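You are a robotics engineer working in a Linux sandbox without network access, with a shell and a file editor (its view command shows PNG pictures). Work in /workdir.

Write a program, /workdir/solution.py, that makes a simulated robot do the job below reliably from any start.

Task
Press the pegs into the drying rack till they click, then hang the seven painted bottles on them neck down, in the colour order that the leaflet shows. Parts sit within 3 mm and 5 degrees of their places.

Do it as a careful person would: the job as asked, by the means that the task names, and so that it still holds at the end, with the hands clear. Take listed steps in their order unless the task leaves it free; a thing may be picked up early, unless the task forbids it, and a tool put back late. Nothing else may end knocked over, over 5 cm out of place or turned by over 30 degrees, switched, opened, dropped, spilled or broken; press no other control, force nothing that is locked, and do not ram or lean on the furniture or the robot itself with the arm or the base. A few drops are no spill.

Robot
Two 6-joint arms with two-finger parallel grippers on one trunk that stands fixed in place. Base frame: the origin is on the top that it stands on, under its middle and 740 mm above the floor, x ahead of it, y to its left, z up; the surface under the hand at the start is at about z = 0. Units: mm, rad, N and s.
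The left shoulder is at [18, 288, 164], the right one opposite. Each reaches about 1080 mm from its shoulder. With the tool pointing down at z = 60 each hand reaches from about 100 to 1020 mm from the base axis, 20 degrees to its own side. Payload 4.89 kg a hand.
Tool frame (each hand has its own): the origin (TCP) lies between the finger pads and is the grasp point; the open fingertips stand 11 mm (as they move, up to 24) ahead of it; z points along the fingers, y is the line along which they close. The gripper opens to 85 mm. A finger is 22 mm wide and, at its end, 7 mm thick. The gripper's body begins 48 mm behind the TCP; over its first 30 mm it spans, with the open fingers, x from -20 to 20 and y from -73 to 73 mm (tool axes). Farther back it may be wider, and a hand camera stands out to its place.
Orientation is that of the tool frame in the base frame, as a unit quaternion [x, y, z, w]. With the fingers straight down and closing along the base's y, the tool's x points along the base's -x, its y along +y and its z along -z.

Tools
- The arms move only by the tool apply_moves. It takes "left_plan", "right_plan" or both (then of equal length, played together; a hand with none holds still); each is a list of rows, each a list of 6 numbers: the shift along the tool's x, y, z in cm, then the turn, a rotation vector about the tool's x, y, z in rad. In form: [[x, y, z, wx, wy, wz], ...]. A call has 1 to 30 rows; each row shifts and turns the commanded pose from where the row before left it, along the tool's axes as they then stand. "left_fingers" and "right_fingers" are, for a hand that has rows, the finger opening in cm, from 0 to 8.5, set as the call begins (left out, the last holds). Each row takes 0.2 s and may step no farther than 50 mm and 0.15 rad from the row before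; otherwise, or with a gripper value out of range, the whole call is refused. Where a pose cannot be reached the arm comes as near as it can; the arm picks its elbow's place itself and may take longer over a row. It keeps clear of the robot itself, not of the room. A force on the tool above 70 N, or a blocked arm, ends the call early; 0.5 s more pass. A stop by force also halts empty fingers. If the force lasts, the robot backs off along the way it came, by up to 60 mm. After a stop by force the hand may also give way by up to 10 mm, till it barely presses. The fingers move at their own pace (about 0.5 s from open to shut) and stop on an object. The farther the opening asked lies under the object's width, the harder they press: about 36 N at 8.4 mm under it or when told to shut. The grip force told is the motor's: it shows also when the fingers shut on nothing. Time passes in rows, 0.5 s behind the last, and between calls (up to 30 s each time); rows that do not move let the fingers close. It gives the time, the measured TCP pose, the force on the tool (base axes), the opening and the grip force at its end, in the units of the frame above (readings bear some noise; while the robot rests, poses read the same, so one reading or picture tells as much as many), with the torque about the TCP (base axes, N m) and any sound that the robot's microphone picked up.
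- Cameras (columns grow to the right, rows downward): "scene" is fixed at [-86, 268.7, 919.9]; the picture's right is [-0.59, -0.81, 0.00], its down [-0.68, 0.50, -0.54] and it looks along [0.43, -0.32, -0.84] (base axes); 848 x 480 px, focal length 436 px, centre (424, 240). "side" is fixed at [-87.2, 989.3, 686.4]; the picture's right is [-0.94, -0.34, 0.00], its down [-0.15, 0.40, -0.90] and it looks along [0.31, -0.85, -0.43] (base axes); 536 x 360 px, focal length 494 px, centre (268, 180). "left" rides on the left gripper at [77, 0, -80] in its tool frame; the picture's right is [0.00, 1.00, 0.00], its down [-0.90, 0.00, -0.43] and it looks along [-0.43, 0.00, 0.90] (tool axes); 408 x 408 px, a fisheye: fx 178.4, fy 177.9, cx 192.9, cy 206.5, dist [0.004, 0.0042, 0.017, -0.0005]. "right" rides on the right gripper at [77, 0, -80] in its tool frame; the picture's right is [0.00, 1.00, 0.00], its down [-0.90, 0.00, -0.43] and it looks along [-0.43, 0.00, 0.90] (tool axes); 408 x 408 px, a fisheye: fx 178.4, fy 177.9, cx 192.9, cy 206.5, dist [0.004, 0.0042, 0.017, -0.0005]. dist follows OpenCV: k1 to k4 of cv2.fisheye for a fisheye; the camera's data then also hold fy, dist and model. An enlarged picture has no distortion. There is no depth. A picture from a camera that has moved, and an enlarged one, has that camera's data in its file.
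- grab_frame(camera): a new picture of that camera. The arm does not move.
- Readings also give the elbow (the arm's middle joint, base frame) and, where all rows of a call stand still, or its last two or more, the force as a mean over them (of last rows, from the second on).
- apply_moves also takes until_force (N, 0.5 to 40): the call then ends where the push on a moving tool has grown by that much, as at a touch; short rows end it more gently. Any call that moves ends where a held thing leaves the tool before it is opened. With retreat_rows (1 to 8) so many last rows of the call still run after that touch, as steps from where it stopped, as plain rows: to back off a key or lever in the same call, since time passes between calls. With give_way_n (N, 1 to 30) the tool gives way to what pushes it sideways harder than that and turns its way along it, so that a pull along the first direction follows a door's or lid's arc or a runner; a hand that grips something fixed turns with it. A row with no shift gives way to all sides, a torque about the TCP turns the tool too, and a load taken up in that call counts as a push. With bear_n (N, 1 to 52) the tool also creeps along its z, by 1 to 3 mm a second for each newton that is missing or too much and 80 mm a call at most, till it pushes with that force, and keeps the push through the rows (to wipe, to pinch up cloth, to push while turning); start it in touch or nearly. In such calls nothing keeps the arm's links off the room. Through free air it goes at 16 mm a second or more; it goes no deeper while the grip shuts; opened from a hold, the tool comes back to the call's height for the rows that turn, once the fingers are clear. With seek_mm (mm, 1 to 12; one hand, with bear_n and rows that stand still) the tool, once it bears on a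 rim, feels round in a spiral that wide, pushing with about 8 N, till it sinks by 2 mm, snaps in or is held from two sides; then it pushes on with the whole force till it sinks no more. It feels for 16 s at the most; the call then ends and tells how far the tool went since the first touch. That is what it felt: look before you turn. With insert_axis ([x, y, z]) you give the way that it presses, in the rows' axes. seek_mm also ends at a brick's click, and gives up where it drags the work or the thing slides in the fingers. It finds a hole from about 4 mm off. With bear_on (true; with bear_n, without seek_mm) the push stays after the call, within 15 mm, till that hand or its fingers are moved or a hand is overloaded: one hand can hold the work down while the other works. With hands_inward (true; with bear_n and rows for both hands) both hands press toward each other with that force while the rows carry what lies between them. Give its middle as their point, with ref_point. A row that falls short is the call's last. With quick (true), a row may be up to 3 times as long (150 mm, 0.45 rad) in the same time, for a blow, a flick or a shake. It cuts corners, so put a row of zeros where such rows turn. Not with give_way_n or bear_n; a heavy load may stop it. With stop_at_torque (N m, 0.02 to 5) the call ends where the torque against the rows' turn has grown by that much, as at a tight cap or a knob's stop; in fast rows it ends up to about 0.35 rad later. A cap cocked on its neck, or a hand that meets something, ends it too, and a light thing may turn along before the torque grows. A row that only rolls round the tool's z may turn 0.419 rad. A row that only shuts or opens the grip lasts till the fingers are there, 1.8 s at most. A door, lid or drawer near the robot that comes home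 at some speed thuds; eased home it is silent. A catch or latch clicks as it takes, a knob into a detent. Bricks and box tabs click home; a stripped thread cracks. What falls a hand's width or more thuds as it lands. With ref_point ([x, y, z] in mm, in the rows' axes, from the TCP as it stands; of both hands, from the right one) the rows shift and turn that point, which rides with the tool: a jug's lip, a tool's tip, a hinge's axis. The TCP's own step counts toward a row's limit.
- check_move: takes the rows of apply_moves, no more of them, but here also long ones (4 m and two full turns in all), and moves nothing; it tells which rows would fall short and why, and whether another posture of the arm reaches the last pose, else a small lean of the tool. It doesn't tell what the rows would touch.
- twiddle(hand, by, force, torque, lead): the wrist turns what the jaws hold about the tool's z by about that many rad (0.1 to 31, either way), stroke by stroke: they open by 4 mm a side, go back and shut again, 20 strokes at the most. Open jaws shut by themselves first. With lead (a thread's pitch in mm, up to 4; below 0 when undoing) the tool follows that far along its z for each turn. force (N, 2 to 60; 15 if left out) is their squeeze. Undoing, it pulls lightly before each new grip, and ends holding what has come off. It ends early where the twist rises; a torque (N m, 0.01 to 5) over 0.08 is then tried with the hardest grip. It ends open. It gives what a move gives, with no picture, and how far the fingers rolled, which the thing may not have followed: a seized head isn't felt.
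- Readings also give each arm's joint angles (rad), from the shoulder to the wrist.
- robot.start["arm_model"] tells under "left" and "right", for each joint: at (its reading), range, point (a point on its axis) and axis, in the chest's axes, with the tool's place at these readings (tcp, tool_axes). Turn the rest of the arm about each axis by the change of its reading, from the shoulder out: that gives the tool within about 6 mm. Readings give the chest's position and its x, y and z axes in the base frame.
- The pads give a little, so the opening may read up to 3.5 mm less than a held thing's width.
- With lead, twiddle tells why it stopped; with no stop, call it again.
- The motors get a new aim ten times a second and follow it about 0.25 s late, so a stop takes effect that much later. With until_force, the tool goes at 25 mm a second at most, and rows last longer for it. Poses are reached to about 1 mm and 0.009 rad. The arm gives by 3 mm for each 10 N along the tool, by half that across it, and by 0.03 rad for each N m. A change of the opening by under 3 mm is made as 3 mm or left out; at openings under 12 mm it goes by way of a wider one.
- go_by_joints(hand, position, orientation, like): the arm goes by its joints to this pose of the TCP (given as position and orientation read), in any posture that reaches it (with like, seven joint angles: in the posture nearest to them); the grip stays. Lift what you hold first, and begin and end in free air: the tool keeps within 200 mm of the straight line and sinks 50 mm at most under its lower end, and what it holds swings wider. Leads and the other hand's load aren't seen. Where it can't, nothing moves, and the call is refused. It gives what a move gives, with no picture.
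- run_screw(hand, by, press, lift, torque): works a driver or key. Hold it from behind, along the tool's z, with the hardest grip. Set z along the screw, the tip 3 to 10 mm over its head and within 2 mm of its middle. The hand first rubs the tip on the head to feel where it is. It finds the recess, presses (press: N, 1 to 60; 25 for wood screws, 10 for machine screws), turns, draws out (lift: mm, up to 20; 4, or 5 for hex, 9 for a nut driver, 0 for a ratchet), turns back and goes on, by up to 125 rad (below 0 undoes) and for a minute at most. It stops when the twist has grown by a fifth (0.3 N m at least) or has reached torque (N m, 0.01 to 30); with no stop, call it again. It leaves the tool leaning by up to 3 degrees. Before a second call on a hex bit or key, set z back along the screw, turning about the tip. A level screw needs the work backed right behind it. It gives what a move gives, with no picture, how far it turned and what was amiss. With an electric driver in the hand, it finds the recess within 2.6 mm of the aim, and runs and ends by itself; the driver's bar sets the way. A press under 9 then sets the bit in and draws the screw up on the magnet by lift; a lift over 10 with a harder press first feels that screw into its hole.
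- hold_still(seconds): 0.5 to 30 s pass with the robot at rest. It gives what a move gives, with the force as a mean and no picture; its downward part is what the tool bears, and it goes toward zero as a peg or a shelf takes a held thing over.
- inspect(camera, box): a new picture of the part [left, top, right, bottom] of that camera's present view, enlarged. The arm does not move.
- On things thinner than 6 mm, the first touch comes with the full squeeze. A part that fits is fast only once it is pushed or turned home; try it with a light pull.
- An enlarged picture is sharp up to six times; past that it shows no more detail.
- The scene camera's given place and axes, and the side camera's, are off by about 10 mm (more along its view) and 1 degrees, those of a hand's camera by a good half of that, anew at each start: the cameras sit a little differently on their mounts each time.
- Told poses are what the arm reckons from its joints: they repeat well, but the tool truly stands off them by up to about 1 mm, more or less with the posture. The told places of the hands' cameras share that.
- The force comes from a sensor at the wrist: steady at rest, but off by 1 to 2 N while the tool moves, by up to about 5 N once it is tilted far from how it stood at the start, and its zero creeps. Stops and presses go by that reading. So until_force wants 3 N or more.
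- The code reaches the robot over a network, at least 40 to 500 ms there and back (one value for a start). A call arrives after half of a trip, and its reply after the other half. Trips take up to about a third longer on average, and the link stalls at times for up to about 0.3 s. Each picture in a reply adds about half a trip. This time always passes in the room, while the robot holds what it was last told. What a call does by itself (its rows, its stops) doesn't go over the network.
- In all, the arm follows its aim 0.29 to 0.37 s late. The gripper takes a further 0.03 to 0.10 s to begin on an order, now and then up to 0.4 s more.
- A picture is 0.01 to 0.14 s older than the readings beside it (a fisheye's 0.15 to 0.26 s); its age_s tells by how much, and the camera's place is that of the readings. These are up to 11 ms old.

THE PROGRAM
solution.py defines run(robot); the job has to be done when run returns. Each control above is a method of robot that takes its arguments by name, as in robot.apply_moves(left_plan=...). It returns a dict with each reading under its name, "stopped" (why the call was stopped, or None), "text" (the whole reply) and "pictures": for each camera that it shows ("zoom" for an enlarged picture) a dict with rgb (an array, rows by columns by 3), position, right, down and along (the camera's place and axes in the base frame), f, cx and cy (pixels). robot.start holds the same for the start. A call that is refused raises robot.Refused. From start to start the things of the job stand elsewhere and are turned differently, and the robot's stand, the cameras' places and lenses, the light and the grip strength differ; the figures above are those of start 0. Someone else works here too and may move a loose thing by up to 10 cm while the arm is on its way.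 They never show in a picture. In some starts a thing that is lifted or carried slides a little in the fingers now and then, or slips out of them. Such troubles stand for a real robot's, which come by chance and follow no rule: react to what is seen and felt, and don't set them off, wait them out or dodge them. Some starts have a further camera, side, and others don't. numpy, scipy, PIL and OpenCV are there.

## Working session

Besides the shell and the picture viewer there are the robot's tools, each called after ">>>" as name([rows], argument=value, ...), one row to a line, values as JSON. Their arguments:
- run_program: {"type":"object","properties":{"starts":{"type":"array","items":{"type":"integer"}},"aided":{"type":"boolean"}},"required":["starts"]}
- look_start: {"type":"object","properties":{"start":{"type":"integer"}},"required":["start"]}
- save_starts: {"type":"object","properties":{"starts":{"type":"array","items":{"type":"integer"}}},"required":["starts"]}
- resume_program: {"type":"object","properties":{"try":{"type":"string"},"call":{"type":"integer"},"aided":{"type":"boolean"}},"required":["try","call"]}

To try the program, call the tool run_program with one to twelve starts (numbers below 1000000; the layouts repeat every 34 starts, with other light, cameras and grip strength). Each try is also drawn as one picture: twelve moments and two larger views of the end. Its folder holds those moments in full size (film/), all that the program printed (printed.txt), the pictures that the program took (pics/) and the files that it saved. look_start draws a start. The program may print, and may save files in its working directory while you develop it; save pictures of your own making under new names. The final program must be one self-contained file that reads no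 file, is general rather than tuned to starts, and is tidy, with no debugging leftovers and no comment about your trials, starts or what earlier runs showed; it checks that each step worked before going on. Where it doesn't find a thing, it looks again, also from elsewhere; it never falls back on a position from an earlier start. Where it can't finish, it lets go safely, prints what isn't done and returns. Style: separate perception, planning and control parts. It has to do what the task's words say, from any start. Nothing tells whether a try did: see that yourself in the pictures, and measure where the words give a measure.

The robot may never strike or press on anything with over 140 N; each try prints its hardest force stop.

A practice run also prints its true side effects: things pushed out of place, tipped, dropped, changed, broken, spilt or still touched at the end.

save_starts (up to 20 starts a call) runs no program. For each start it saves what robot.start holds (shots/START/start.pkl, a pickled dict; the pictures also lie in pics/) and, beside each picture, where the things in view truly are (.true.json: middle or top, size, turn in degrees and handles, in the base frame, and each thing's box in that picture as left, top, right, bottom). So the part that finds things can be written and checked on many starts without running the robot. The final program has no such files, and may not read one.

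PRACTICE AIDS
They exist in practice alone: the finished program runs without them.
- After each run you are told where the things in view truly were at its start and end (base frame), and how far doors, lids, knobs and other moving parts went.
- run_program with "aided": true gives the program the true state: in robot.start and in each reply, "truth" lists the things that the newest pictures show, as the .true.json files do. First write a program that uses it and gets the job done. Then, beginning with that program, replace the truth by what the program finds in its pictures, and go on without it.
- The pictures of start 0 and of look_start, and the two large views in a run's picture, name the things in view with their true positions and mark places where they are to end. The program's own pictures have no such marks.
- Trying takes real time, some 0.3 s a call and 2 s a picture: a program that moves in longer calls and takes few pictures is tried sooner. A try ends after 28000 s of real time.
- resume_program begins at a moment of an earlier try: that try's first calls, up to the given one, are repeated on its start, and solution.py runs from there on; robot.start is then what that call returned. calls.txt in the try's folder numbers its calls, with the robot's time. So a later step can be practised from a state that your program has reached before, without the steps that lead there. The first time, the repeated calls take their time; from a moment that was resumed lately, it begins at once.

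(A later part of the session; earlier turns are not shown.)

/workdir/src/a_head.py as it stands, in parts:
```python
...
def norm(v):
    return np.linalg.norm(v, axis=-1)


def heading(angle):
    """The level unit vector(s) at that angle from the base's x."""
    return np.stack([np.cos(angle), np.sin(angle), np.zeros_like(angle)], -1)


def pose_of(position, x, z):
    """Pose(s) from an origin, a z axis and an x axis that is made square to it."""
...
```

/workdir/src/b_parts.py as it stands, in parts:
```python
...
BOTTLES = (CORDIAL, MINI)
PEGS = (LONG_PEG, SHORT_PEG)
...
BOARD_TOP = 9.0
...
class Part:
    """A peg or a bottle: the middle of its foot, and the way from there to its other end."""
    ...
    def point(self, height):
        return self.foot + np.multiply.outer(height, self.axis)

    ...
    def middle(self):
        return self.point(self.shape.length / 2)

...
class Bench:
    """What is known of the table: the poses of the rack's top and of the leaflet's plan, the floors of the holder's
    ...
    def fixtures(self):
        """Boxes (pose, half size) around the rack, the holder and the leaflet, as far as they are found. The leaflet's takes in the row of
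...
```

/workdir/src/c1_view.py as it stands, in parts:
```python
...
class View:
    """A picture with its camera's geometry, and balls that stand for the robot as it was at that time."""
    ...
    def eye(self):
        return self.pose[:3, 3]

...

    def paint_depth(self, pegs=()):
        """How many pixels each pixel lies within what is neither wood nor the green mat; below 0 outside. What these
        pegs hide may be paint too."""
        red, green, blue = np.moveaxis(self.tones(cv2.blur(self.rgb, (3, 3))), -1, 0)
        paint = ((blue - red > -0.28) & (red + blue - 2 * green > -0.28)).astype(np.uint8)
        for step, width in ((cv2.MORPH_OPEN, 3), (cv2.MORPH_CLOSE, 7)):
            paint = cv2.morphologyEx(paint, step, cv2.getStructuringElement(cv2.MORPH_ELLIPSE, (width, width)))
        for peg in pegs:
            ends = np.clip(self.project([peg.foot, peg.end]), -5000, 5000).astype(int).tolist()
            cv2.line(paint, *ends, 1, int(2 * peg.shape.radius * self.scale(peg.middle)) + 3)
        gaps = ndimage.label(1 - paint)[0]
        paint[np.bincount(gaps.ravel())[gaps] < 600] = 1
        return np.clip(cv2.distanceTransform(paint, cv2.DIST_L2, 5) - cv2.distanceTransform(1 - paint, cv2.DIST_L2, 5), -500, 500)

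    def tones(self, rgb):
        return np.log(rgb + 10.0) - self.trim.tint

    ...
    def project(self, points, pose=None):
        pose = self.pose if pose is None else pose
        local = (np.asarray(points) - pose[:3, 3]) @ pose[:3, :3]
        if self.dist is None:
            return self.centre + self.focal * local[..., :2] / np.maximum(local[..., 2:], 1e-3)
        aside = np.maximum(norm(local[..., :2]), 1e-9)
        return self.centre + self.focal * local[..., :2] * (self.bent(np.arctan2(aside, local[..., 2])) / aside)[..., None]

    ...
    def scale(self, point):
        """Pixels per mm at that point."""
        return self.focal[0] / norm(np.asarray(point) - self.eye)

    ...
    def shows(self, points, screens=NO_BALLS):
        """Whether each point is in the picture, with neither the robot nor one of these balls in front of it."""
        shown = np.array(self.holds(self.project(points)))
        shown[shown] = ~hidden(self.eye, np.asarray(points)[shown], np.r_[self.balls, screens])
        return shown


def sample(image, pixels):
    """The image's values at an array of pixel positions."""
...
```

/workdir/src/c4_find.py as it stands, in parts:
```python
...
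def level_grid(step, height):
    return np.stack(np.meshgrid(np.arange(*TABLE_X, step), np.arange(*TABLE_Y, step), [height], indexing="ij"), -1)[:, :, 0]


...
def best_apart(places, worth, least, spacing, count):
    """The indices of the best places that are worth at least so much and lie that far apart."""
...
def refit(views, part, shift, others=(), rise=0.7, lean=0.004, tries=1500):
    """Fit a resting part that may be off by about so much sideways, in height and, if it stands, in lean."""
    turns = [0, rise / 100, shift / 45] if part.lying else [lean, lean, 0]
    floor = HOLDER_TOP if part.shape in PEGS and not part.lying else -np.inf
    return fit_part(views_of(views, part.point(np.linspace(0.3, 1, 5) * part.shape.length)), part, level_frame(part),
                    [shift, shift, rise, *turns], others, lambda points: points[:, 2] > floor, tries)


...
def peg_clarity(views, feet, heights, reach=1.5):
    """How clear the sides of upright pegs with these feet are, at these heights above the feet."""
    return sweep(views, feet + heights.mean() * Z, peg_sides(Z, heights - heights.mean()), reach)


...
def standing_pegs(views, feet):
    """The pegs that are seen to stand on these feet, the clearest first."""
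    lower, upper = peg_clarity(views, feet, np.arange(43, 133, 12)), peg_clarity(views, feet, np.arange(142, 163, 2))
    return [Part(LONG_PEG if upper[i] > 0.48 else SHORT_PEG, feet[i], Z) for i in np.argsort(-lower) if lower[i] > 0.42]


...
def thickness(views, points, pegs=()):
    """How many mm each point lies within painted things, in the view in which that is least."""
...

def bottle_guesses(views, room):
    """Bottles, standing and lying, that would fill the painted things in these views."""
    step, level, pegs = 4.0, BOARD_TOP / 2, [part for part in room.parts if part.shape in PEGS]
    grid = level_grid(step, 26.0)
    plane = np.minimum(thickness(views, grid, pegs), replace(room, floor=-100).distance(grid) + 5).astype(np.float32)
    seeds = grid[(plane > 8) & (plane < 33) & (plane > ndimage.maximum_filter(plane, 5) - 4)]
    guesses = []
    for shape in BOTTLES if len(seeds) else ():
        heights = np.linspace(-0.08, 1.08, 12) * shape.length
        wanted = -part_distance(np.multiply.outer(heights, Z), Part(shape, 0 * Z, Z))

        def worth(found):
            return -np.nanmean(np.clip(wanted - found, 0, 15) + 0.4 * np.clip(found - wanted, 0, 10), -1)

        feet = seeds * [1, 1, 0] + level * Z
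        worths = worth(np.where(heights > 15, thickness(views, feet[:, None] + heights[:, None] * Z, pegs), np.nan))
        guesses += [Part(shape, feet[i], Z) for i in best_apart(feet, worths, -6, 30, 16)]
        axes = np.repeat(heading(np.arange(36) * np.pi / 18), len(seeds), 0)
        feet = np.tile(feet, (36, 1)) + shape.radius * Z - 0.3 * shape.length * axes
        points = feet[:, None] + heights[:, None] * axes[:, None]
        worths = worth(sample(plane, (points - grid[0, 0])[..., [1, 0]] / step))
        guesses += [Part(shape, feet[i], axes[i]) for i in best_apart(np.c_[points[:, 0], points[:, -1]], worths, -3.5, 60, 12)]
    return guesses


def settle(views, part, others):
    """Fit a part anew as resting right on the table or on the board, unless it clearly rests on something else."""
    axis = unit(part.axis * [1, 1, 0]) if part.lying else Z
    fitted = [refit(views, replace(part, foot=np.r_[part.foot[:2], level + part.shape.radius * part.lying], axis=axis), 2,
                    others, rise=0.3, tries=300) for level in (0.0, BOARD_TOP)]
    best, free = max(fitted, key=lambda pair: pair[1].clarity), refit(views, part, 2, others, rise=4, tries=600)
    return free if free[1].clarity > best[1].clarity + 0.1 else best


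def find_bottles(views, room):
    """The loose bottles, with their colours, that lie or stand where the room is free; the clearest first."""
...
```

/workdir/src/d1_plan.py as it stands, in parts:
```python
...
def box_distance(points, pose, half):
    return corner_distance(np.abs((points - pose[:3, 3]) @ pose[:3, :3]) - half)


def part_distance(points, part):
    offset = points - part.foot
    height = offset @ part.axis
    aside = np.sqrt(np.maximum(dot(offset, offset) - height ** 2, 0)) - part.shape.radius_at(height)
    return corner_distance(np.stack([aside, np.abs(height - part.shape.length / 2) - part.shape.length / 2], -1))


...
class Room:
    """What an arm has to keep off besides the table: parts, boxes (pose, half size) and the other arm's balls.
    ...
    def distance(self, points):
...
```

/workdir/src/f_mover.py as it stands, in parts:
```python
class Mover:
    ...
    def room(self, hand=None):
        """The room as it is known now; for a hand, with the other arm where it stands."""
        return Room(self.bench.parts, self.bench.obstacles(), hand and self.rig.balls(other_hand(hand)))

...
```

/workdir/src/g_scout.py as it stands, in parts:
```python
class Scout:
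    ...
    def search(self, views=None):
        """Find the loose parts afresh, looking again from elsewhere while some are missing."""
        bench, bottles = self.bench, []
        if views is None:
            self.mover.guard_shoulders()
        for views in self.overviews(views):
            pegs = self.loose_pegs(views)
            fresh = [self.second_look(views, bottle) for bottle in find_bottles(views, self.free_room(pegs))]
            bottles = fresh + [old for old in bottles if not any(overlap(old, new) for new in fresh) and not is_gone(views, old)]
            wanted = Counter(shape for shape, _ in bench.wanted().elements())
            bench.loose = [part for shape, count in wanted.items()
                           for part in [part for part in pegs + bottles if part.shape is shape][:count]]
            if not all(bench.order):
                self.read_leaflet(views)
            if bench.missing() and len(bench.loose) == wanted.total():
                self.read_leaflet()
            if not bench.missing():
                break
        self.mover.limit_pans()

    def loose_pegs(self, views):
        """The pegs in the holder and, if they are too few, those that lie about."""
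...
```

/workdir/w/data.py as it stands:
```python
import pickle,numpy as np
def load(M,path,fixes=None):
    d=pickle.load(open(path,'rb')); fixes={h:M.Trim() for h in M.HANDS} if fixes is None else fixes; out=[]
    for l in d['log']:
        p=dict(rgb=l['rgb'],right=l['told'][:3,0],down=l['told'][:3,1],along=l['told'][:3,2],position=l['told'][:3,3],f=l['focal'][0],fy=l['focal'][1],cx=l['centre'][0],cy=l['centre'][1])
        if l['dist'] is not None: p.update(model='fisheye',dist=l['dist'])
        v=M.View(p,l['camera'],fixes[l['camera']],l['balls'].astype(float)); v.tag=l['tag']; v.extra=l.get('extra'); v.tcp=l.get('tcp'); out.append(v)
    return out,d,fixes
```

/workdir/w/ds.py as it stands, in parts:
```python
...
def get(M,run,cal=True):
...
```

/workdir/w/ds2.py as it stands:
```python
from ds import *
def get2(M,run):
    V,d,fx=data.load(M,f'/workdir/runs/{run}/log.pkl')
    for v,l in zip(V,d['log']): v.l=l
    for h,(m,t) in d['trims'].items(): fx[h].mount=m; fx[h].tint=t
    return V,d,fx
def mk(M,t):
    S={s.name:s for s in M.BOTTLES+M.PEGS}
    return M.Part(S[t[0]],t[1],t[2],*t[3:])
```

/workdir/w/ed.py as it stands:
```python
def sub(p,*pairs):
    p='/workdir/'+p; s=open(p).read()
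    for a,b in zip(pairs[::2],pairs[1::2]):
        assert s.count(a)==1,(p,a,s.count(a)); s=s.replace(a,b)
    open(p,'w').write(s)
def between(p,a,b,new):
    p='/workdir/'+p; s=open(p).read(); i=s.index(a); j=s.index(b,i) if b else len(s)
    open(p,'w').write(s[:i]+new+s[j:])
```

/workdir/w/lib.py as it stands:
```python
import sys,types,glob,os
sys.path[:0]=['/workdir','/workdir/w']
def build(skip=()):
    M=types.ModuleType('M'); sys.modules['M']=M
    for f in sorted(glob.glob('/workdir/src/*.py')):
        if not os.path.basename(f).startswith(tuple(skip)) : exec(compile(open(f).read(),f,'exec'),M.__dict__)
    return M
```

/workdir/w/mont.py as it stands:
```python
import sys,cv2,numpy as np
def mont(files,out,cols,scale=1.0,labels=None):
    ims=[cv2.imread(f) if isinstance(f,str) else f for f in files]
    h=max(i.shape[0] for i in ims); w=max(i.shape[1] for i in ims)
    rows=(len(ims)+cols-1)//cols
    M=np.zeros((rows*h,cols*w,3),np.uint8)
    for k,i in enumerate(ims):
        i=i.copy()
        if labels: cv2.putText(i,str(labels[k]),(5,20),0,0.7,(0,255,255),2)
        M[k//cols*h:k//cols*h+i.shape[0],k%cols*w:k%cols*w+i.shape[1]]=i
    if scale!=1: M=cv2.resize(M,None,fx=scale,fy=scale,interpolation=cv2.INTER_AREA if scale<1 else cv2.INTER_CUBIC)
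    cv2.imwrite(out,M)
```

```bash
cd /workdir/w; cat > q22.py <<'E'
from ds2 import *
from mont import mont
import sys,cv2
M=build(); V,d,fx=get2(M,'015_start125')
T=[v for v in V if v.tag=='tile']; print(len(T),[round(v.l['time']) for v in T[::4]])
p=M.Part(M.CORDIAL,np.array([524,-710,0.]),M.Z); ims=[];lab=[]
for i,v in enumerate(T):
    s=v.shows(p.point(np.linspace(0,130,5)))
    if s.mean()>0.3:
        c=v.project(p.middle).astype(int); im=cv2.copyMakeBorder(np.ascontiguousarray(v.rgb[...,::-1]),150,150,150,150,0)[c[1]:c[1]+300,c[0]:c[0]+300]
        ims.append(im); lab.append(f'{i} t{v.l["time"]:.0f} {s.mean():.1f}'); print(i,v.eye.round(),v.rgb.shape,v.scale(p.middle))
mont(ims,'/workdir/pics/a.png',5,1,lab)
E
python q22.py
```

```text
168 [3, 6, 10, 14, 18, 23, 114, 119, 126, 129, 132, 138, 157, 160, 166, 170, 173, 177, 468, 471, 475, 479, 482, 487, 504, 507, 511, 516, 519, 524, 877, 881, 884, 888, 891, 897, 908, 912, 916, 920, 923, 927]
18 [ 325. -521.  520.] (408, 408, 3) 1.1770538982127485
42 [ 248. -396.  523.] (408, 408, 3) 1.008132502283217
62 [ 380. -511.  460.] (408, 408, 3) 1.0290278171935008
66 [ 380. -637.  523.] (408, 408, 3) 1.281202924673239
67 [ 380. -637.  523.] (408, 408, 3) 1.2468320272678075
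86 [ 329. -401.  460.] (408, 408, 3) 0.7398047338263983
90 [ 329. -402.  474.] (408, 408, 3) 1.0532930112587238
91 [ 329. -402.  474.] (408, 408, 3) 0.984302114329037
114 [ 247. -398.  523.] (408, 408, 3) 0.867840740948997
134 [ 380. -376.  523.] (408, 408, 3) 1.1655954881304684
138 [ 379. -511.  474.] (408, 408, 3) 1.4483495838308502
139 [ 379. -511.  474.] (408, 408, 3) 1.151762564227958
162 [ 329. -526.  522.] (408, 408, 3) 1.1796531146830023Traceback (most recent call last):
  File "/workdir/w/q22.py", line 12, in <module>
    mont(ims,'/workdir/pics/a.png',5,1,lab)
    ~~~~^^^^^^^^^^^^^^^^^^^^^^^^^^^^^^^^^^^
  File "/workdir/w/mont.py", line 9, in mont
    if labels: cv2.putText(i,str(labels[k]),(5,20),0,0.7,(0,255,255),2)
               ~~~~~~~~~~~^^^^^^^^^^^^^^^^^^^^^^^^^^^^^^^^^^^^^^^^^^^^^
cv2.error: OpenCV(4.12.0) :-1: error: (-5:Bad argument) in function 'putText'
> Overload resolution failed:
>  - Layout of the output array img is incompatible with cv::Mat
>  - Expected Ptr<cv::UMat> for argument 'img'
```

View /workdir/pics/a.png

```text
The path /workdir/pics/a.png does not exist. Please provide a valid path.
```

```bash
cd /workdir/w; sed -i 's/i=i.copy()/i=np.ascontiguousarray(i).copy()/' mont.py; sed -i 's/c=v.project(p.middle).astype(int); im=.*/im=np.ascontiguousarray(v.rgb[...,::-1]).astype(np.uint8); c=v.project(p.middle).astype(int); cv2.circle(im,tuple(c.tolist()),3,(0,0,255),-1)/' q22.py; sed -i "s/,5,1,lab/,5,0.8,lab/" q22.py; python q22.py >/dev/null
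```

```text
(no output)
```

View /workdir/pics/a.png

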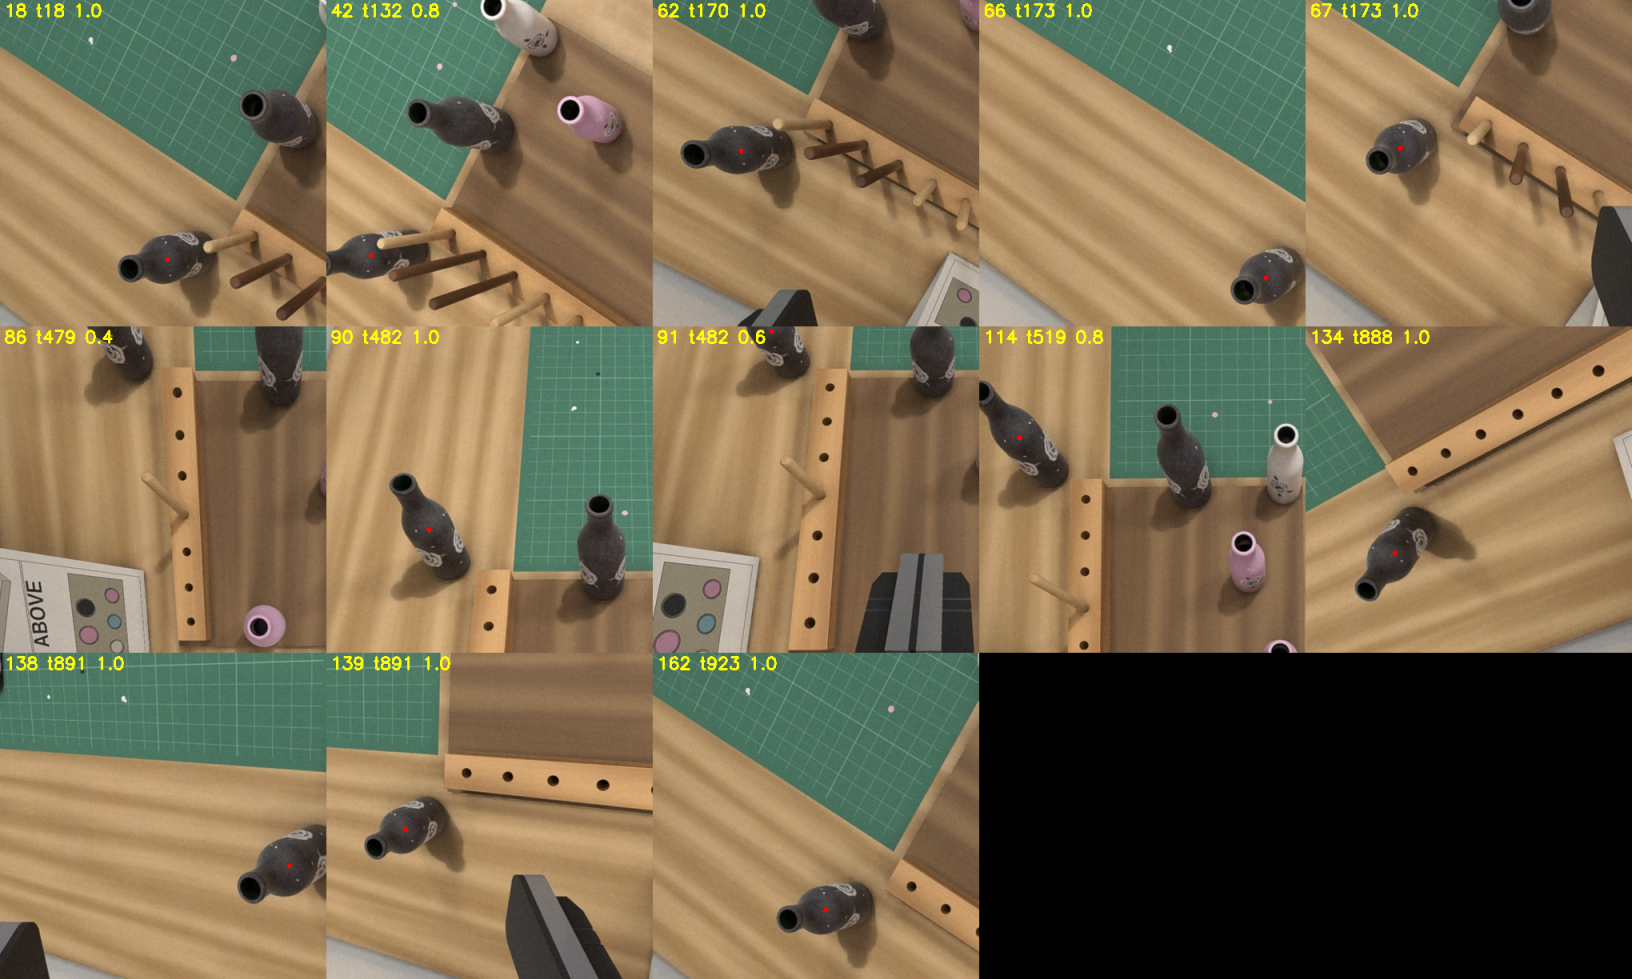

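```bash
cd /workdir/w; cat > q23.py <<'E'
from ds2 import *
import sys,cv2
M=build(); V,d,fx=get2(M,'015_start125')
T=[v for v in V if v.tag=='tile']
feet=[(M.pose_of([60,y,0],M.X,M.Z),np.array([60,60,200])) for y in (420,-420)]
B=M.Bench(d['rack'],d['plan'],d['slots']); p=M.Part(M.CORDIAL,np.array([524,-710,0.]),M.Z)
print(B.plan[:3,3],B.slots)
for k in range(5):
    W=T[24*k:24*k+24]; P=M.standing_pegs(W,B.slots); room=M.Room(P,B.fixtures()+feet)
    print(k,'pegs',M.peg_clarity(W,B.slots,np.arange(43,133,12)).round(2),M.peg_clarity(W,B.slots,np.arange(142,163,2)).round(2))
    print(' thick',M.thickness(W,p.point(np.linspace(-10,140,12)),P).round())
    G=[g for g in M.bottle_guesses(W,room) if M.norm(g.middle-p.middle)<90]
    for g in G:
        s,f=M.refit(W,g,5,P,rise=4,tries=600); print('  ',g,g.lying,g.middle.round(),s.middle.round(),round(f.clarity,2),round(f.seen,2))
    print('  found',[(str(g),g.lying,g.middle.round()) for g in M.find_bottles(W,room) if M.norm(g.middle-p.middle)<90])
E
python q23.py
```

```text
[ 567.47 -384.43   56.13] [[ 459.87 -651.4    12.  ]
 [ 459.87 -609.4    12.  ]
 [ 459.86 -567.4    12.  ]
 [ 459.85 -525.4    12.  ]
 [ 459.85 -483.4    12.  ]
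 [ 459.84 -441.4    12.  ]
 [ 459.83 -399.4    12.  ]]
0 pegs [0.76 0.85 0.84 0.68 0.66 0.83 0.75] [0.2  0.84 0.86 0.09 0.16 0.85 0.1 ]
 thick [ 1.  5.  5. 16. 22. 22. 19. 11.  5.  4. 11.  4.]
   mini bottle False [ 528. -720.   54.] [ 535. -722.   57.] 0.46 1.0
   mini bottle True [ 547. -737.   24.] [ 548. -729.   23.] 0.48 0.96
   mini bottle True [ 545. -739.   24.] [ 540. -735.   22.] 0.35 0.94
  found []
1 pegs [0.62 0.75 0.75 0.63 0.57 0.68 0.7 ] [0.13 0.73 0.76 0.   0.11 0.74 0.19]
 thick [-6. -3.  3.  4.  4.  8. 18. 20. 13.  7.  0.  0.]
   mini bottle True [ 553. -733.   24.] [ 555. -730.   24.] 0.17 0.82
  found []
2 pegs [0.64 0.63 0.73 0.37 0.73 0.78 0.66] [0.2  0.76 0.71 0.06 0.07 0.87 0.27]
 thick [-7.  0.  9. 16. 18. 20. 22. 17.  6.  3. 11.  5.]
   mini bottle False [ 524. -716.   54.] [ 532. -715.   57.] 0.38 2.0
  found []
3 pegs [0.28 0.15 0.13 0.68 0.04 0.06 0.07] [0.44 0.23 0.24 0.11 0.15 0.05 0.01]
 thick [-15.  -4.   2.  12.  23.  23.  24.  22.  14.   8.  11.   2.]
   cordial bottle True [ 553. -759.   28.] [ 549. -751.   24.] 0.58 1.0
   cordial bottle True [ 555. -756.   28.] [ 553. -758.   29.] 0.28 1.34
   mini bottle False [ 536. -728.   54.] [ 536. -731.   57.] 0.47 1.0
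   mini bottle True [ 537. -743.   24.] [ 541. -737.   23.] 0.22 1.51
   mini bottle True [ 542. -749.   24.] [ 549. -756.   31.] 0.36 1.0
  found []
4 pegs [0.13 0.04 0.02 0.65 0.05 0.06 0.02] [0.2  0.2  0.2  0.21 0.18 0.3  0.08]
 thick [-4.  2.  6. 17. 28. 26. 27. 25. 15.  4. 14.  0.]
   cordial bottle True [ 553. -748.   28.] [ 551. -743.   26.] 0.73 0.88
   mini bottle False [ 512. -712.   54.] [ 517. -709.   55.] 0.3 1.0
   mini bottle False [ 548. -744.   54.] [ 551. -735.   52.] 0.34 0.62
   mini bottle True [ 543. -742.   24.] [ 542. -745.   26.] 0.21 0.9
   mini bottle True [ 547. -733.   24.] [ 546. -725.   21.] 0.35 0.97
  found [('black cordial bottle', np.True_, array([ 552., -743.,   24.]))]
```

```bash
cd /workdir/w; cat > q24.py <<'E'
from ds2 import *
from mont import mont
import sys,cv2
M=build(); V,d,fx=get2(M,'015_start125')
T=[v for v in V if v.tag=='tile']; ims=[]
for i in (18,42,62,67,90):
    v=T[i]; r,g,b=np.moveaxis(v.tones(cv2.blur(v.rgb,(3,3))),-1,0)
    ims.append([np.ascontiguousarray(v.rgb[...,::-1]),cv2.applyColorMap(np.clip((b-r+0.9)*255/1.0,0,255).astype(np.uint8),cv2.COLORMAP_JET),np.dstack([255*(v.paint_depth()>0)]*3).astype(np.uint8)])
    p=M.Part(M.CORDIAL,np.array([524,-710,0.]),M.Z); px=v.project(p.point(np.linspace(0,130,10)))
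    print(i,v.trim.tint.round(2),M.sample((b-r).astype(np.float32),px).round(2),np.exp(M.sample(g.astype(np.float32),px)).round())
mont([x[k] for k in range(3) for x in ims],'/workdir/pics/a.png',5,0.8)
E
python q24.py
```

```text
18 [ 0.01 -0.    0.  ] [-0.2  -0.19 -0.18 -0.11 -0.09 -0.11 -0.12 -0.21 -0.03 -0.02] [56. 56. 54. 61. 71. 71. 58. 54. 68. 18.]
42 [ 0.01 -0.    0.  ] [-0.29 -0.26 -0.22 -0.19 -0.11 -0.08 -0.09 -0.18 -0.21 -0.02] [50. 49. 58. 55. 65. 81. 74. 47. 52. 55.]
62 [ 0.01 -0.    0.  ] [-0.28 -0.26 -0.28 -0.12 -0.1  -0.07 -0.14 -0.26 -0.04  0.01] [45. 49. 46. 50. 66. 64. 52. 45. 70. 14.]
67 [ 0.01 -0.    0.  ] [-0.14 -0.08 -0.09 -0.08 -0.07 -0.08 -0.17 -0.03 -0.01 -0.13] [66. 70. 79. 80. 72. 66. 71. 75. 13. 31.]
90 [ 0.01 -0.    0.  ] [-0.29 -0.27 -0.23 -0.24 -0.1  -0.09 -0.09 -0.25 -0.25 -0.08] [47. 48. 54. 52. 65. 81. 71. 45. 52. 19.]
```

View /workdir/pics/a.png

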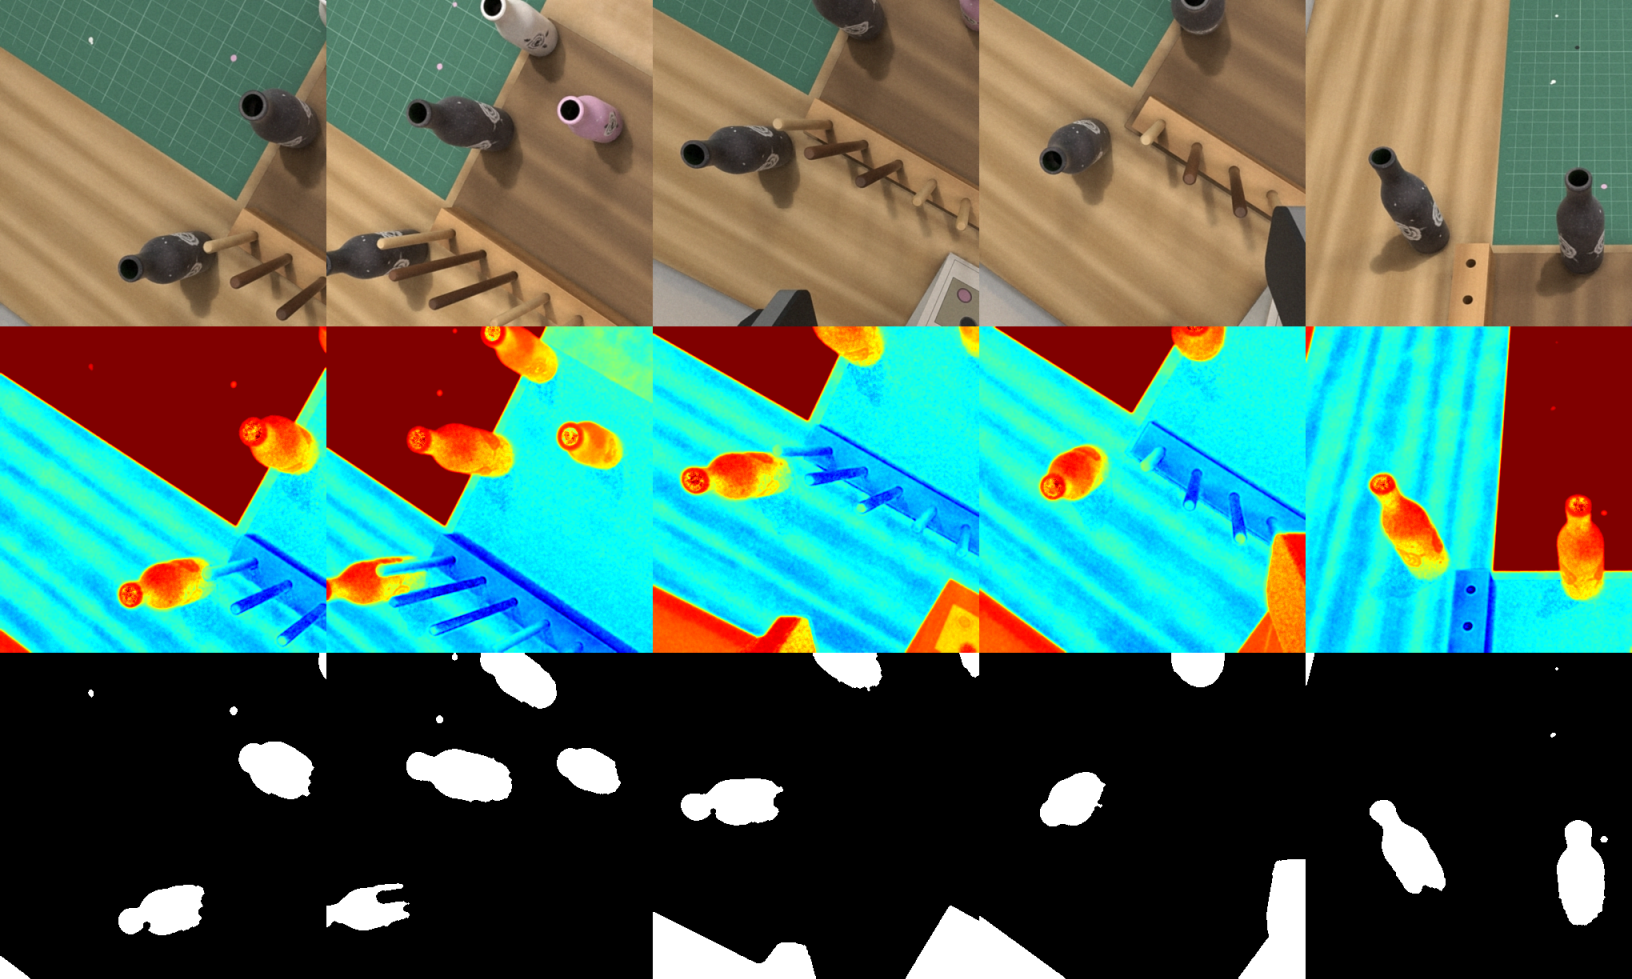

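```bash
cd /workdir/w; cat ds.py | head -30; cat > q25.py <<'E'
# bottle finder on every overview of logged runs
from ds2 import *
import sys,glob,time,os
M=build()
if os.environ.get('HOOK'): exec(open(os.environ['HOOK']).read())
tot=[0,0,0]
for run in sorted(sum([glob.glob(f'/workdir/runs/{a}*/log.pkl') for a in sys.argv[1:]],[])):
    run=run.split('/')[-2]; V,d,fx=get2(M,run); groups=[]; last=-2
    if d['plan'] is None: continue
    for i,v in enumerate(V):
        if v.tag=='tile':
            if i!=last+1 or len(groups[-1])==24: groups.append([])
            groups[-1].append(v); last=i
    feet=[(M.pose_of([60,y,0],M.X,M.Z),np.array([60,60,200])) for y in (420,-420)]
    B=M.Bench(d['rack'],d['plan'],d['slots']); out=[]
    for W in groups[:4]:
        tr={}
        for v in W:
            for t in v.l['truth'] or []:
                if t['name'] in('mini bottle','cordial bottle') and t['centre'][2]<90: tr[tuple(np.round(np.array(t['centre'])/10))]=t
        mounted=[mk(M,t) for t in W[0].l['parts'] if M.box_distance(mk(M,t).middle,d['rack'],np.array([70,150,200]))<0]
        P=M.standing_pegs(W,B.slots); F=M.find_bottles(W,M.Room(P+mounted,B.fixtures()+feet))
        ok=lambda p,t:t['name']==p.shape.name and M.norm(p.middle-np.array(t['centre']))<7
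        miss=[t for t in tr.values() if not any(ok(p,t) for p in F)]; false=[p for p in F if not any(ok(p,t) for t in tr.values())]
        tot[0]+=len(tr); tot[1]+=len(miss); tot[2]+=len(false)
        out.append(f"{len(tr)}"+''.join(f" -{t['name'][0]}{np.round(t['centre']).astype(int).tolist()}" for t in miss)+''.join(f" +{p.shape.name[0]}{p.middle.round().astype(int).tolist()}" for p in false))
    print(run,' | '.join(out),flush=True); del V,d,groups,W
print(tot)
E
cat > h7.py <<'E'
import inspect as I,textwrap
s=open('/workdir/src/c1_view.py').read(); s=s[s.index('    def paint_depth'):s.index('    def tones')]
s=s.replace("(blue - red > -0.28)","(blue - red > np.interp(green, np.log([60, 85]), [-0.40, -0.28]))")
exec(textwrap.dedent(s),M.__dict__); M.View.paint_depth=M.paint_depth
E
export OMP_NUM_THREADS=1 OPENBLAS_NUM_THREADS=1; (timeout 570 python q25.py 015 014_start112 014_start125 013_start38 > o_old.txt 2>&1 &) ; HOOK=h7.py timeout 570 python q25.py 015 014_start112 014_start125 013_start38 > o_new.txt 2>&1; sleep 5; cat o_old.txt; echo; cat o_new.txt
```

```text
from lib import *
import data,numpy as np,cv2,mont,time,pickle,os,truth
np.set_printoptions(suppress=True,precision=2,linewidth=220)
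RUNS=[f'011_start{s}' for s in (40,42,47,51,55,64,67,37,34,48,36,61)]+[f'009_start{s}' for s in (12,8,6,0,14,22)]
def true_rack(M,th):
    P=np.array([t['centre'] for t in th if 'peg' in t['name']])
    return M.pose_of([280 if P[:,0].mean()>430 else 230,round((P[:,1].max()-126+340-15)/50)*50+15,28.],M.X,M.Z)
def get(M,run,cal=True):
    V,d,fx=data.load(M,f'/workdir/runs/{run}/log.pkl')
    for v,l in zip(V,d['log']): v.l=l
    if cal:
        f=f'/workdir/runs/{run}/fix.pkl'
        if os.path.exists(f):
            for h,m in pickle.load(open(f,'rb')).items(): fx[h].mount=m; fx[h].tint=M.rack_tint([v for v in V if v.tag=='cal' and v.camera==h],true_rack(M,d['truth']))
    return V,d,fx

def truth_parts(M,th):
    src=open('/workdir/w/task_truth.py').read(); exec(src[:src.index('class Scout')],M.__dict__)
    return [p for p in map(M.part_of,th) if p is not None]
def draw(M,v,parts,col=(0,255,0),im=None):
    im=v.rgb[...,::-1].copy() if im is None else im
    for p in parts:
        if not v.holds(v.project(p.point(np.linspace(0,p.shape.length,4)))).any(): continue
        tr=M.Trace(v,*M.part_outline(p,v.eye),np.zeros((0,4)))
        for q in v.project(tr.points): cv2.circle(im,tuple(int(x) for x in q.round()),1,col,-1)
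    return im
013_start38 7 -m[138, -310, 20] | 7 | 0 | 0
014_start112 7 -c[535, -238, 65] | 7 -c[535, -238, 65] | 7 -c[535, -238, 65]
014_start125 7 -c[524, -710, 65] | 7 -c[524, -710, 65] | 7 | 4
015_start103 7 | 3
015_start111 7
015_start120 7 | 3
015_start121 7
015_start124 7
015_start125 7 -c[524, -710, 65] | 7 -c[524, -710, 65] -c[344, -679, 74] +c[346, -685, 65] | 7 -c[524, -710, 65] | 7 -c[524, -710, 65]
015_start126 7 | 7
015_start127 7
015_start128 7
015_start130 7
015_start131 7
015_start133 7
[178, 11, 1]

013_start38 7 -m[138, -310, 20] | 7 | 0 | 0
014_start112 7 | 7 -c[535, -238, 65] | 7 -c[535, -238, 65]
014_start125 7 | 7 -c[524, -710, 65] | 7 | 4
015_start103 7 -c[527, -118, 65] +c[524, -117, 74] | 3
015_start111 7
015_start120 7 | 3
015_start121 7
015_start124 7
015_start125 7 | 7 -c[524, -710, 65] -c[344, -679, 74] +c[346, -685, 65] | 7 | 7
015_start126 7 | 7
015_start127 7
015_start128 7
015_start130 7
015_start131 7
015_start133 7
[178, 7, 2]
```

```bash
cd /workdir/w; python - <<'E'
from ed import *
sub('src/c1_view.py',"""        paint = ((blue - red > -0.28) & (red + blue - 2 * green > -0.28)).astype(np.uint8)
""","""        brownest = np.interp(green, np.log([60, 85]), [-0.4, -0.28])
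        paint = ((blue - red > brownest) & (red + blue - 2 * green > -0.28)).astype(np.uint8)
""")
E
cat > q26.py <<'E'
from ds2 import *
from mont import mont
import sys,cv2
M=build(); ims=[]
for run,ks,p in (('014_start112',(1,2),M.Part(M.CORDIAL,np.array([535,-238,0.]),M.Z)),('015_start125',(1,),M.Part(M.CORDIAL,np.array([524,-710,0.]),M.Z)),('013_start38',(0,),M.Part(M.MINI,np.array([138,-360,20.]),M.Y)),('015_start103',(0,),M.Part(M.CORDIAL,np.array([527,-118,0.]),M.Z))):
  V,d,fx=get2(M,run); T=[v for v in V if v.tag=='tile']
  feet=[(M.pose_of([60,y,0],M.X,M.Z),np.array([60,60,200])) for y in (420,-420)]
  B=M.Bench(d['rack'],d['plan'],d['slots'])
  for k in ks:
    W=T[24*k:24*k+24]; P=M.standing_pegs(W,B.slots); room=M.Room(P,B.fixtures()+feet)
    print(run,k,' thick',M.thickness(W,p.point(np.linspace(-10,140,12)),P).round(),room.distance(p.point(np.linspace(20,120,4))))
    G=[g for g in M.bottle_guesses(W,room) if M.norm(g.middle-p.middle)<70]
    for g in G:
        s,f=M.refit(W,g,5,P,rise=4,tries=600); print('  ',g,g.lying,g.middle.round(),s.middle.round(),round(f.clarity,2),round(f.seen,2))
    s,f=M.refit(W,p,5,P,rise=4,tries=600); print('   true',s.middle.round(),round(f.clarity,2),round(f.seen,2))
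    for v in W:
        if v.shows(p.point(np.linspace(0,100,5))).mean()>0.3:
            im=np.ascontiguousarray(v.rgb[...,::-1]); cs,_=cv2.findContours((v.paint_depth(P)>0).astype(np.uint8),cv2.RETR_LIST,cv2.CHAIN_APPROX_NONE); cv2.drawContours(im,cs,-1,(0,255,0),1)
            cv2.circle(im,tuple(v.project(p.middle).astype(int).tolist()),3,(0,0,255),-1); cv2.putText(im,f'{run[-3:]} {k}',(5,20),0,0.7,(0,255,255),2); ims.append(im)
mont(ims,'/workdir/pics/a.png',5,0.8)
E
python q26.py
```

```text
014_start112 1  thick [ 5.  8.  8.  8.  7. 27. 33. 23. 14.  0.  0.  0.] [20.   53.33 70.88 70.88]
   mini bottle False [ 532. -228.   54.] [ 532. -234.   55.] 0.33 1.25
   true [ 536. -239.   64.] 0.92 0.31
014_start112 2  thick [ 7. 10. 11. 13. 17. 23. 24. 17. 11.  9. 12.  3.] [20.   53.33 70.88 70.88]
   mini bottle False [ 540. -236.   54.] [ 533. -235.   52.] 0.31 3.09
   true [ 536. -239.   63.] 0.82 2.66
015_start125 1  thick [ 4.  4.  5.  5.  5.  9. 19. 20. 14. 10.  0.  0.] [20.   53.33 73.03 81.87]
   cordial bottle True [ 557. -739.   28.] [ 551. -739.   27.] 0.6 0.57
   mini bottle False [ 528. -700.   54.] [ 527. -699.   54.] 0.18 0.7
   mini bottle True [ 553. -733.   24.] [ 555. -730.   24.] 0.17 0.82
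   true [ 524. -711.   63.] 0.87 0.5
013_start38 0  thick [-20.   0.   0.   0.  29.  15.  -0. -15. -30. -44. -59. -73.] [20. 20. 20. 20.]
   true [ 137. -314.   21.] 0.11 0.6
015_start103 0  thick [ 4. 13. 22. 22. 18. 18. 19. 20. 15. 11. 13.  6.] [20.   52.19 62.73 62.73]
   cordial bottle False [ 524. -120.   70.] [ 526. -118.   69.] 0.69 1.91
   mini bottle False [ 536. -120.   54.] [ 527. -122.   53.] 0.29 2.78
   true [ 526. -118.   68.] 0.69 1.92
```

View /workdir/pics/a.png

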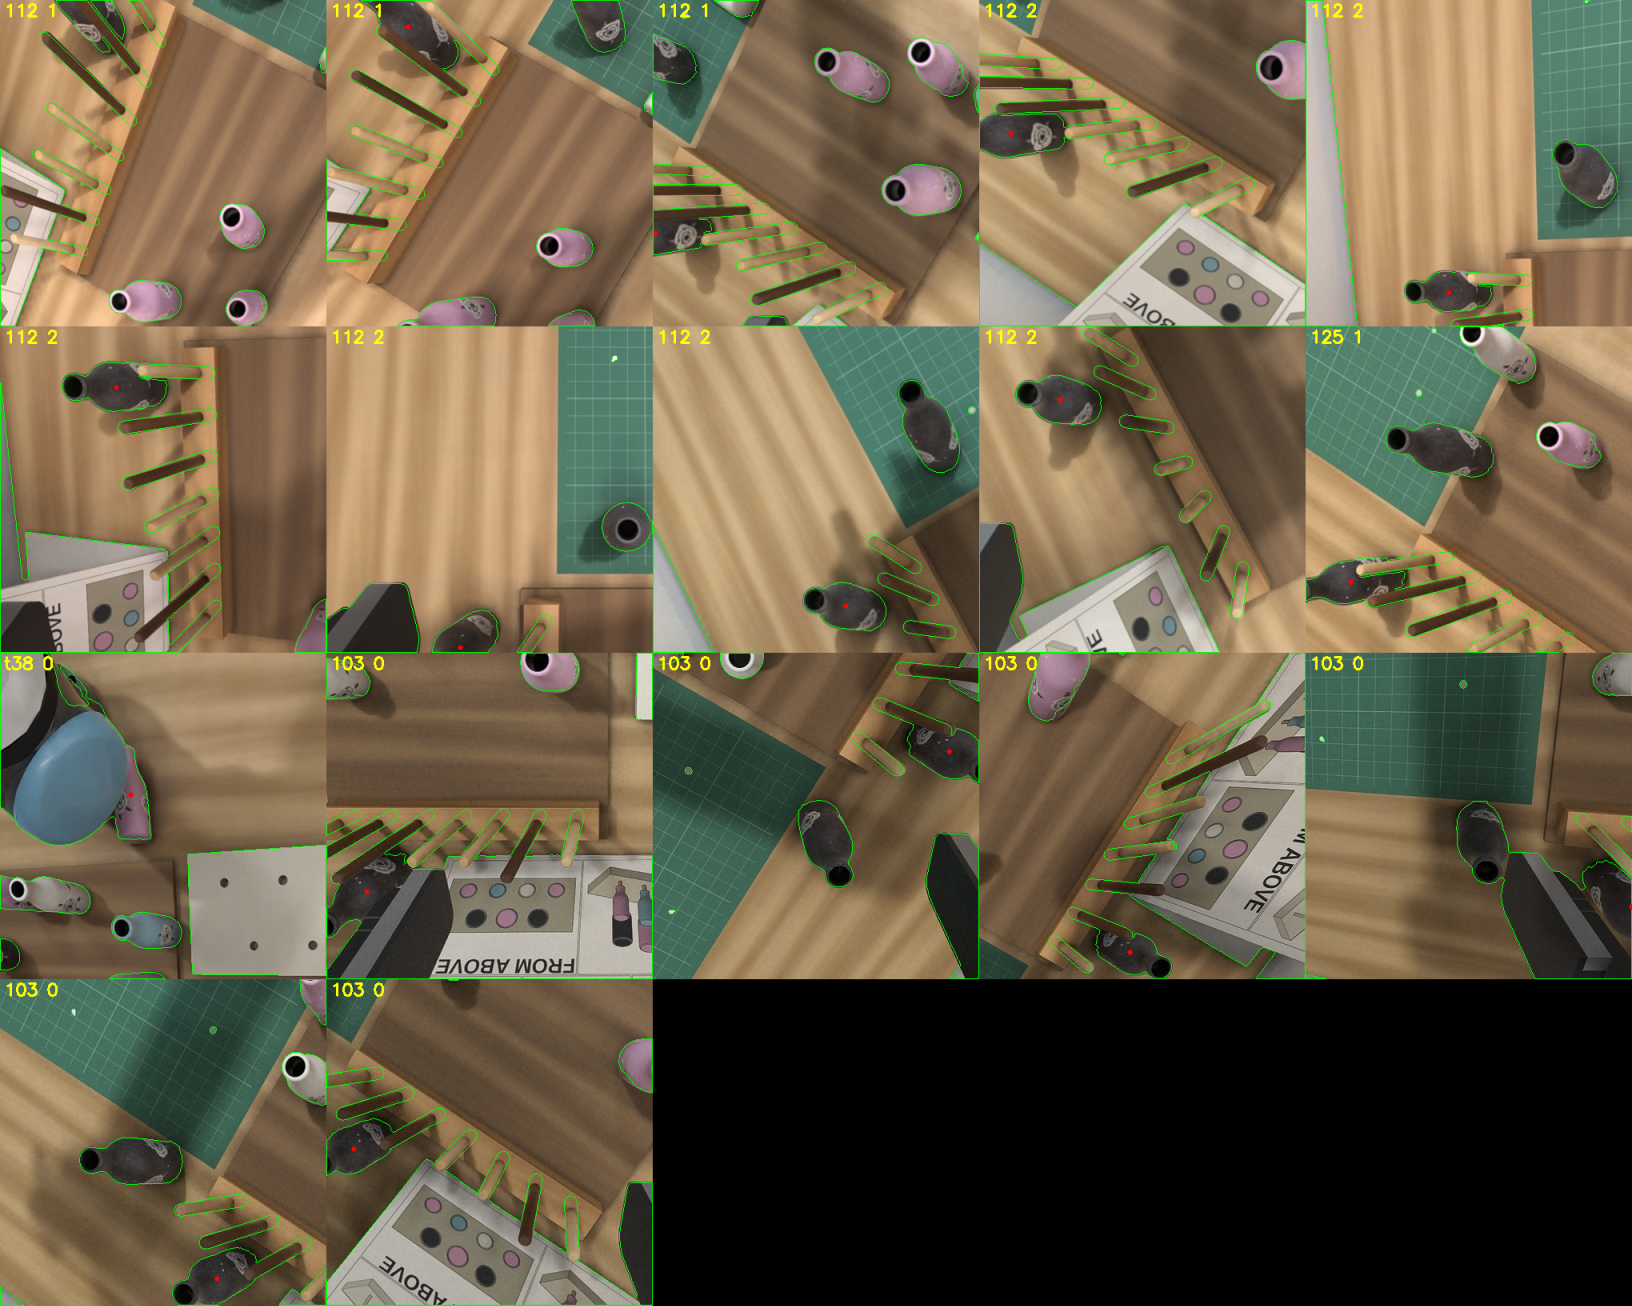

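```bash
cd /workdir/w; python - <<'E'
from ed import *
sub('src/g_scout.py',"bench, bottles = self.bench, []","bench, pegs, bottles = self.bench, [], []","            pegs = self.loose_pegs(views)\n","            pegs = max(self.loose_pegs(views), pegs, key=len)\n")
E
cat > h7.py <<'E'
s=open('/workdir/src/c4_find.py').read(); s=s[s.index('def bottle_guesses'):s.index('def settle')]
exec(s.replace("heights > 15","heights > 35"),M.__dict__)
E
cat > h8.py <<'E'
s=open('/workdir/src/c4_find.py').read(); s=s[s.index('def bottle_guesses'):s.index('def settle')]
exec(s.replace("worths, -6, 30","worths, -8, 30"),M.__dict__)
E
export OMP_NUM_THREADS=1 OPENBLAS_NUM_THREADS=1; (HOOK=h8.py timeout 570 python q25.py 015 014_start112 014_start125 013_start38 > o_old.txt 2>&1 &) ; HOOK=h7.py timeout 570 python q25.py 015 014_start112 014_start125 013_start38 > o_new.txt 2>&1; sleep 25; cat o_old.txt; echo; cat o_new.txt
```

```text
013_start38 7 -m[138, -310, 20] | 7 | 0 | 0
014_start112 7 | 7 -c[535, -238, 65] | 7 -c[535, -238, 65]
014_start125 7 | 7 -c[524, -710, 65] | 7 | 4
015_start103 7 -c[527, -118, 65] +c[524, -117, 74] | 3
015_start111 7
015_start120 7 | 3
015_start121 7
015_start124 7
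015_start125 7 | 7 -c[524, -710, 65] -c[344, -679, 74] +c[346, -685, 65] | 7 | 7
015_start126 7 | 7
015_start127 7
015_start128 7
015_start130 7
015_start131 7
015_start133 7
[178, 7, 2]

013_start38 7 -m[138, -310, 20] | 7 | 0 | 0
014_start112 7 | 7 -c[535, -238, 65] | 7 -c[535, -238, 65]
014_start125 7 | 7 -c[524, -710, 65] | 7 | 4
015_start103 7 | 3
015_start111 7
015_start120 7 | 3
015_start121 7
015_start124 7
015_start125 7 | 7 -c[524, -710, 65] -c[344, -679, 74] +c[346, -685, 65] | 7 | 7
015_start126 7 | 7 -m[223, -674, 59] +m[222, -681, 50]
015_start127 7 -c[487, -388, 65]
015_start128 7
015_start130 7
015_start131 7
015_start133 7
[178, 8, 2]
```

```bash
cd /workdir/w; python - <<'E'
from ed import *
between('src/c4_find.py','def bottle_guesses','def settle','''def bottle_guesses(views, room):
    """Bottles, standing and lying, that would fill the painted things in these views."""
    step, level, pegs = 4.0, BOARD_TOP / 2, [part for part in room.parts if part.shape in PEGS]
    grids, guesses = np.array([level_grid(step, 26.0), level_grid(step, 52.0)]), []
    planes = np.minimum(thickness(views, grids, pegs), replace(room, floor=-100).distance(grids) + 5).astype(np.float32)
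    ridges = (planes > 8) & (planes < 33) & (planes > ndimage.maximum_filter(planes, (1, 5, 5)) - 4)
    for shape in BOTTLES if ridges[0].any() else ():
        heights = np.linspace(-0.08, 1.08, 12) * shape.length
        wanted = -part_distance(np.multiply.outer(heights, Z), Part(shape, 0 * Z, Z))

        def worth(found):
            return -np.nanmean(np.clip(wanted - found, 0, 15) + 0.4 * np.clip(found - wanted, 0, 10), -1)

        feet = grids[0, ridges.any(0)] * [1, 1, 0] + level * Z
        worths = worth(np.where(heights > 15, thickness(views, feet[:, None] + heights[:, None] * Z, pegs), np.nan))
        guesses += [Part(shape, feet[i], Z) for i in best_apart(feet, worths, -6, 30, 16)]
        axes = np.repeat(heading(np.arange(36) * np.pi / 18), ridges[0].sum(), 0)
        feet = np.tile(grids[0, ridges[0]] * [1, 1, 0], (36, 1)) + (level + shape.radius) * Z - 0.3 * shape.length * axes
        points = feet[:, None] + heights[:, None] * axes[:, None]
        worths = worth(sample(planes[0], (points - grids[0, 0, 0])[..., [1, 0]] / step))
        guesses += [Part(shape, feet[i], axes[i]) for i in best_apart(np.c_[points[:, 0], points[:, -1]], worths, -3.5, 60, 12)]
    return guesses


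''')
E
export OMP_NUM_THREADS=1 OPENBLAS_NUM_THREADS=1; (timeout 570 python q25.py 014_start11 014_start12 014_start10 013 > o_old.txt 2>&1 &) ; timeout 570 python q25.py 015 > o_new.txt 2>&1; sleep 100; cat o_old.txt; echo; cat o_new.txt
```

```text
013_start115 7 -c[539, -180, 65] | 7 | 7
013_start38 7 -m[138, -310, 20] | 7 | 0 | 0
013_start68 7 | 0 | 0 | 0
013_start73 7
013_start75 7 -c[537, -270, 65] | 2
013_start89 7 | 0 | 0 | 0
014_start103 7 -c[527, -118, 65]
014_start112 7 | 7 -c[535, -238, 65] | 7 -c[535, -238, 65]
014_start113 7 | 5 | 3
014_start114 7
014_start117 7 | 7 -c[539, -281, 65] | 7 -c[539, -281, 65] | 1
014_start118 7

015_start103 7 -c[527, -118, 65] | 3
015_start111 7
015_start120 7 | 3
015_start121 7
015_start124 7
015_start125 7 -c[524, -710, 65] | 7 -c[524, -710, 65] -c[344, -679, 74] +c[346, -685, 65] | 7 | 7
015_start126 7 | 7
015_start127 7 -c[487, -388, 65]
015_start128 7
015_start130 7
015_start131 7
015_start133 7
[118, 5, 1]
```

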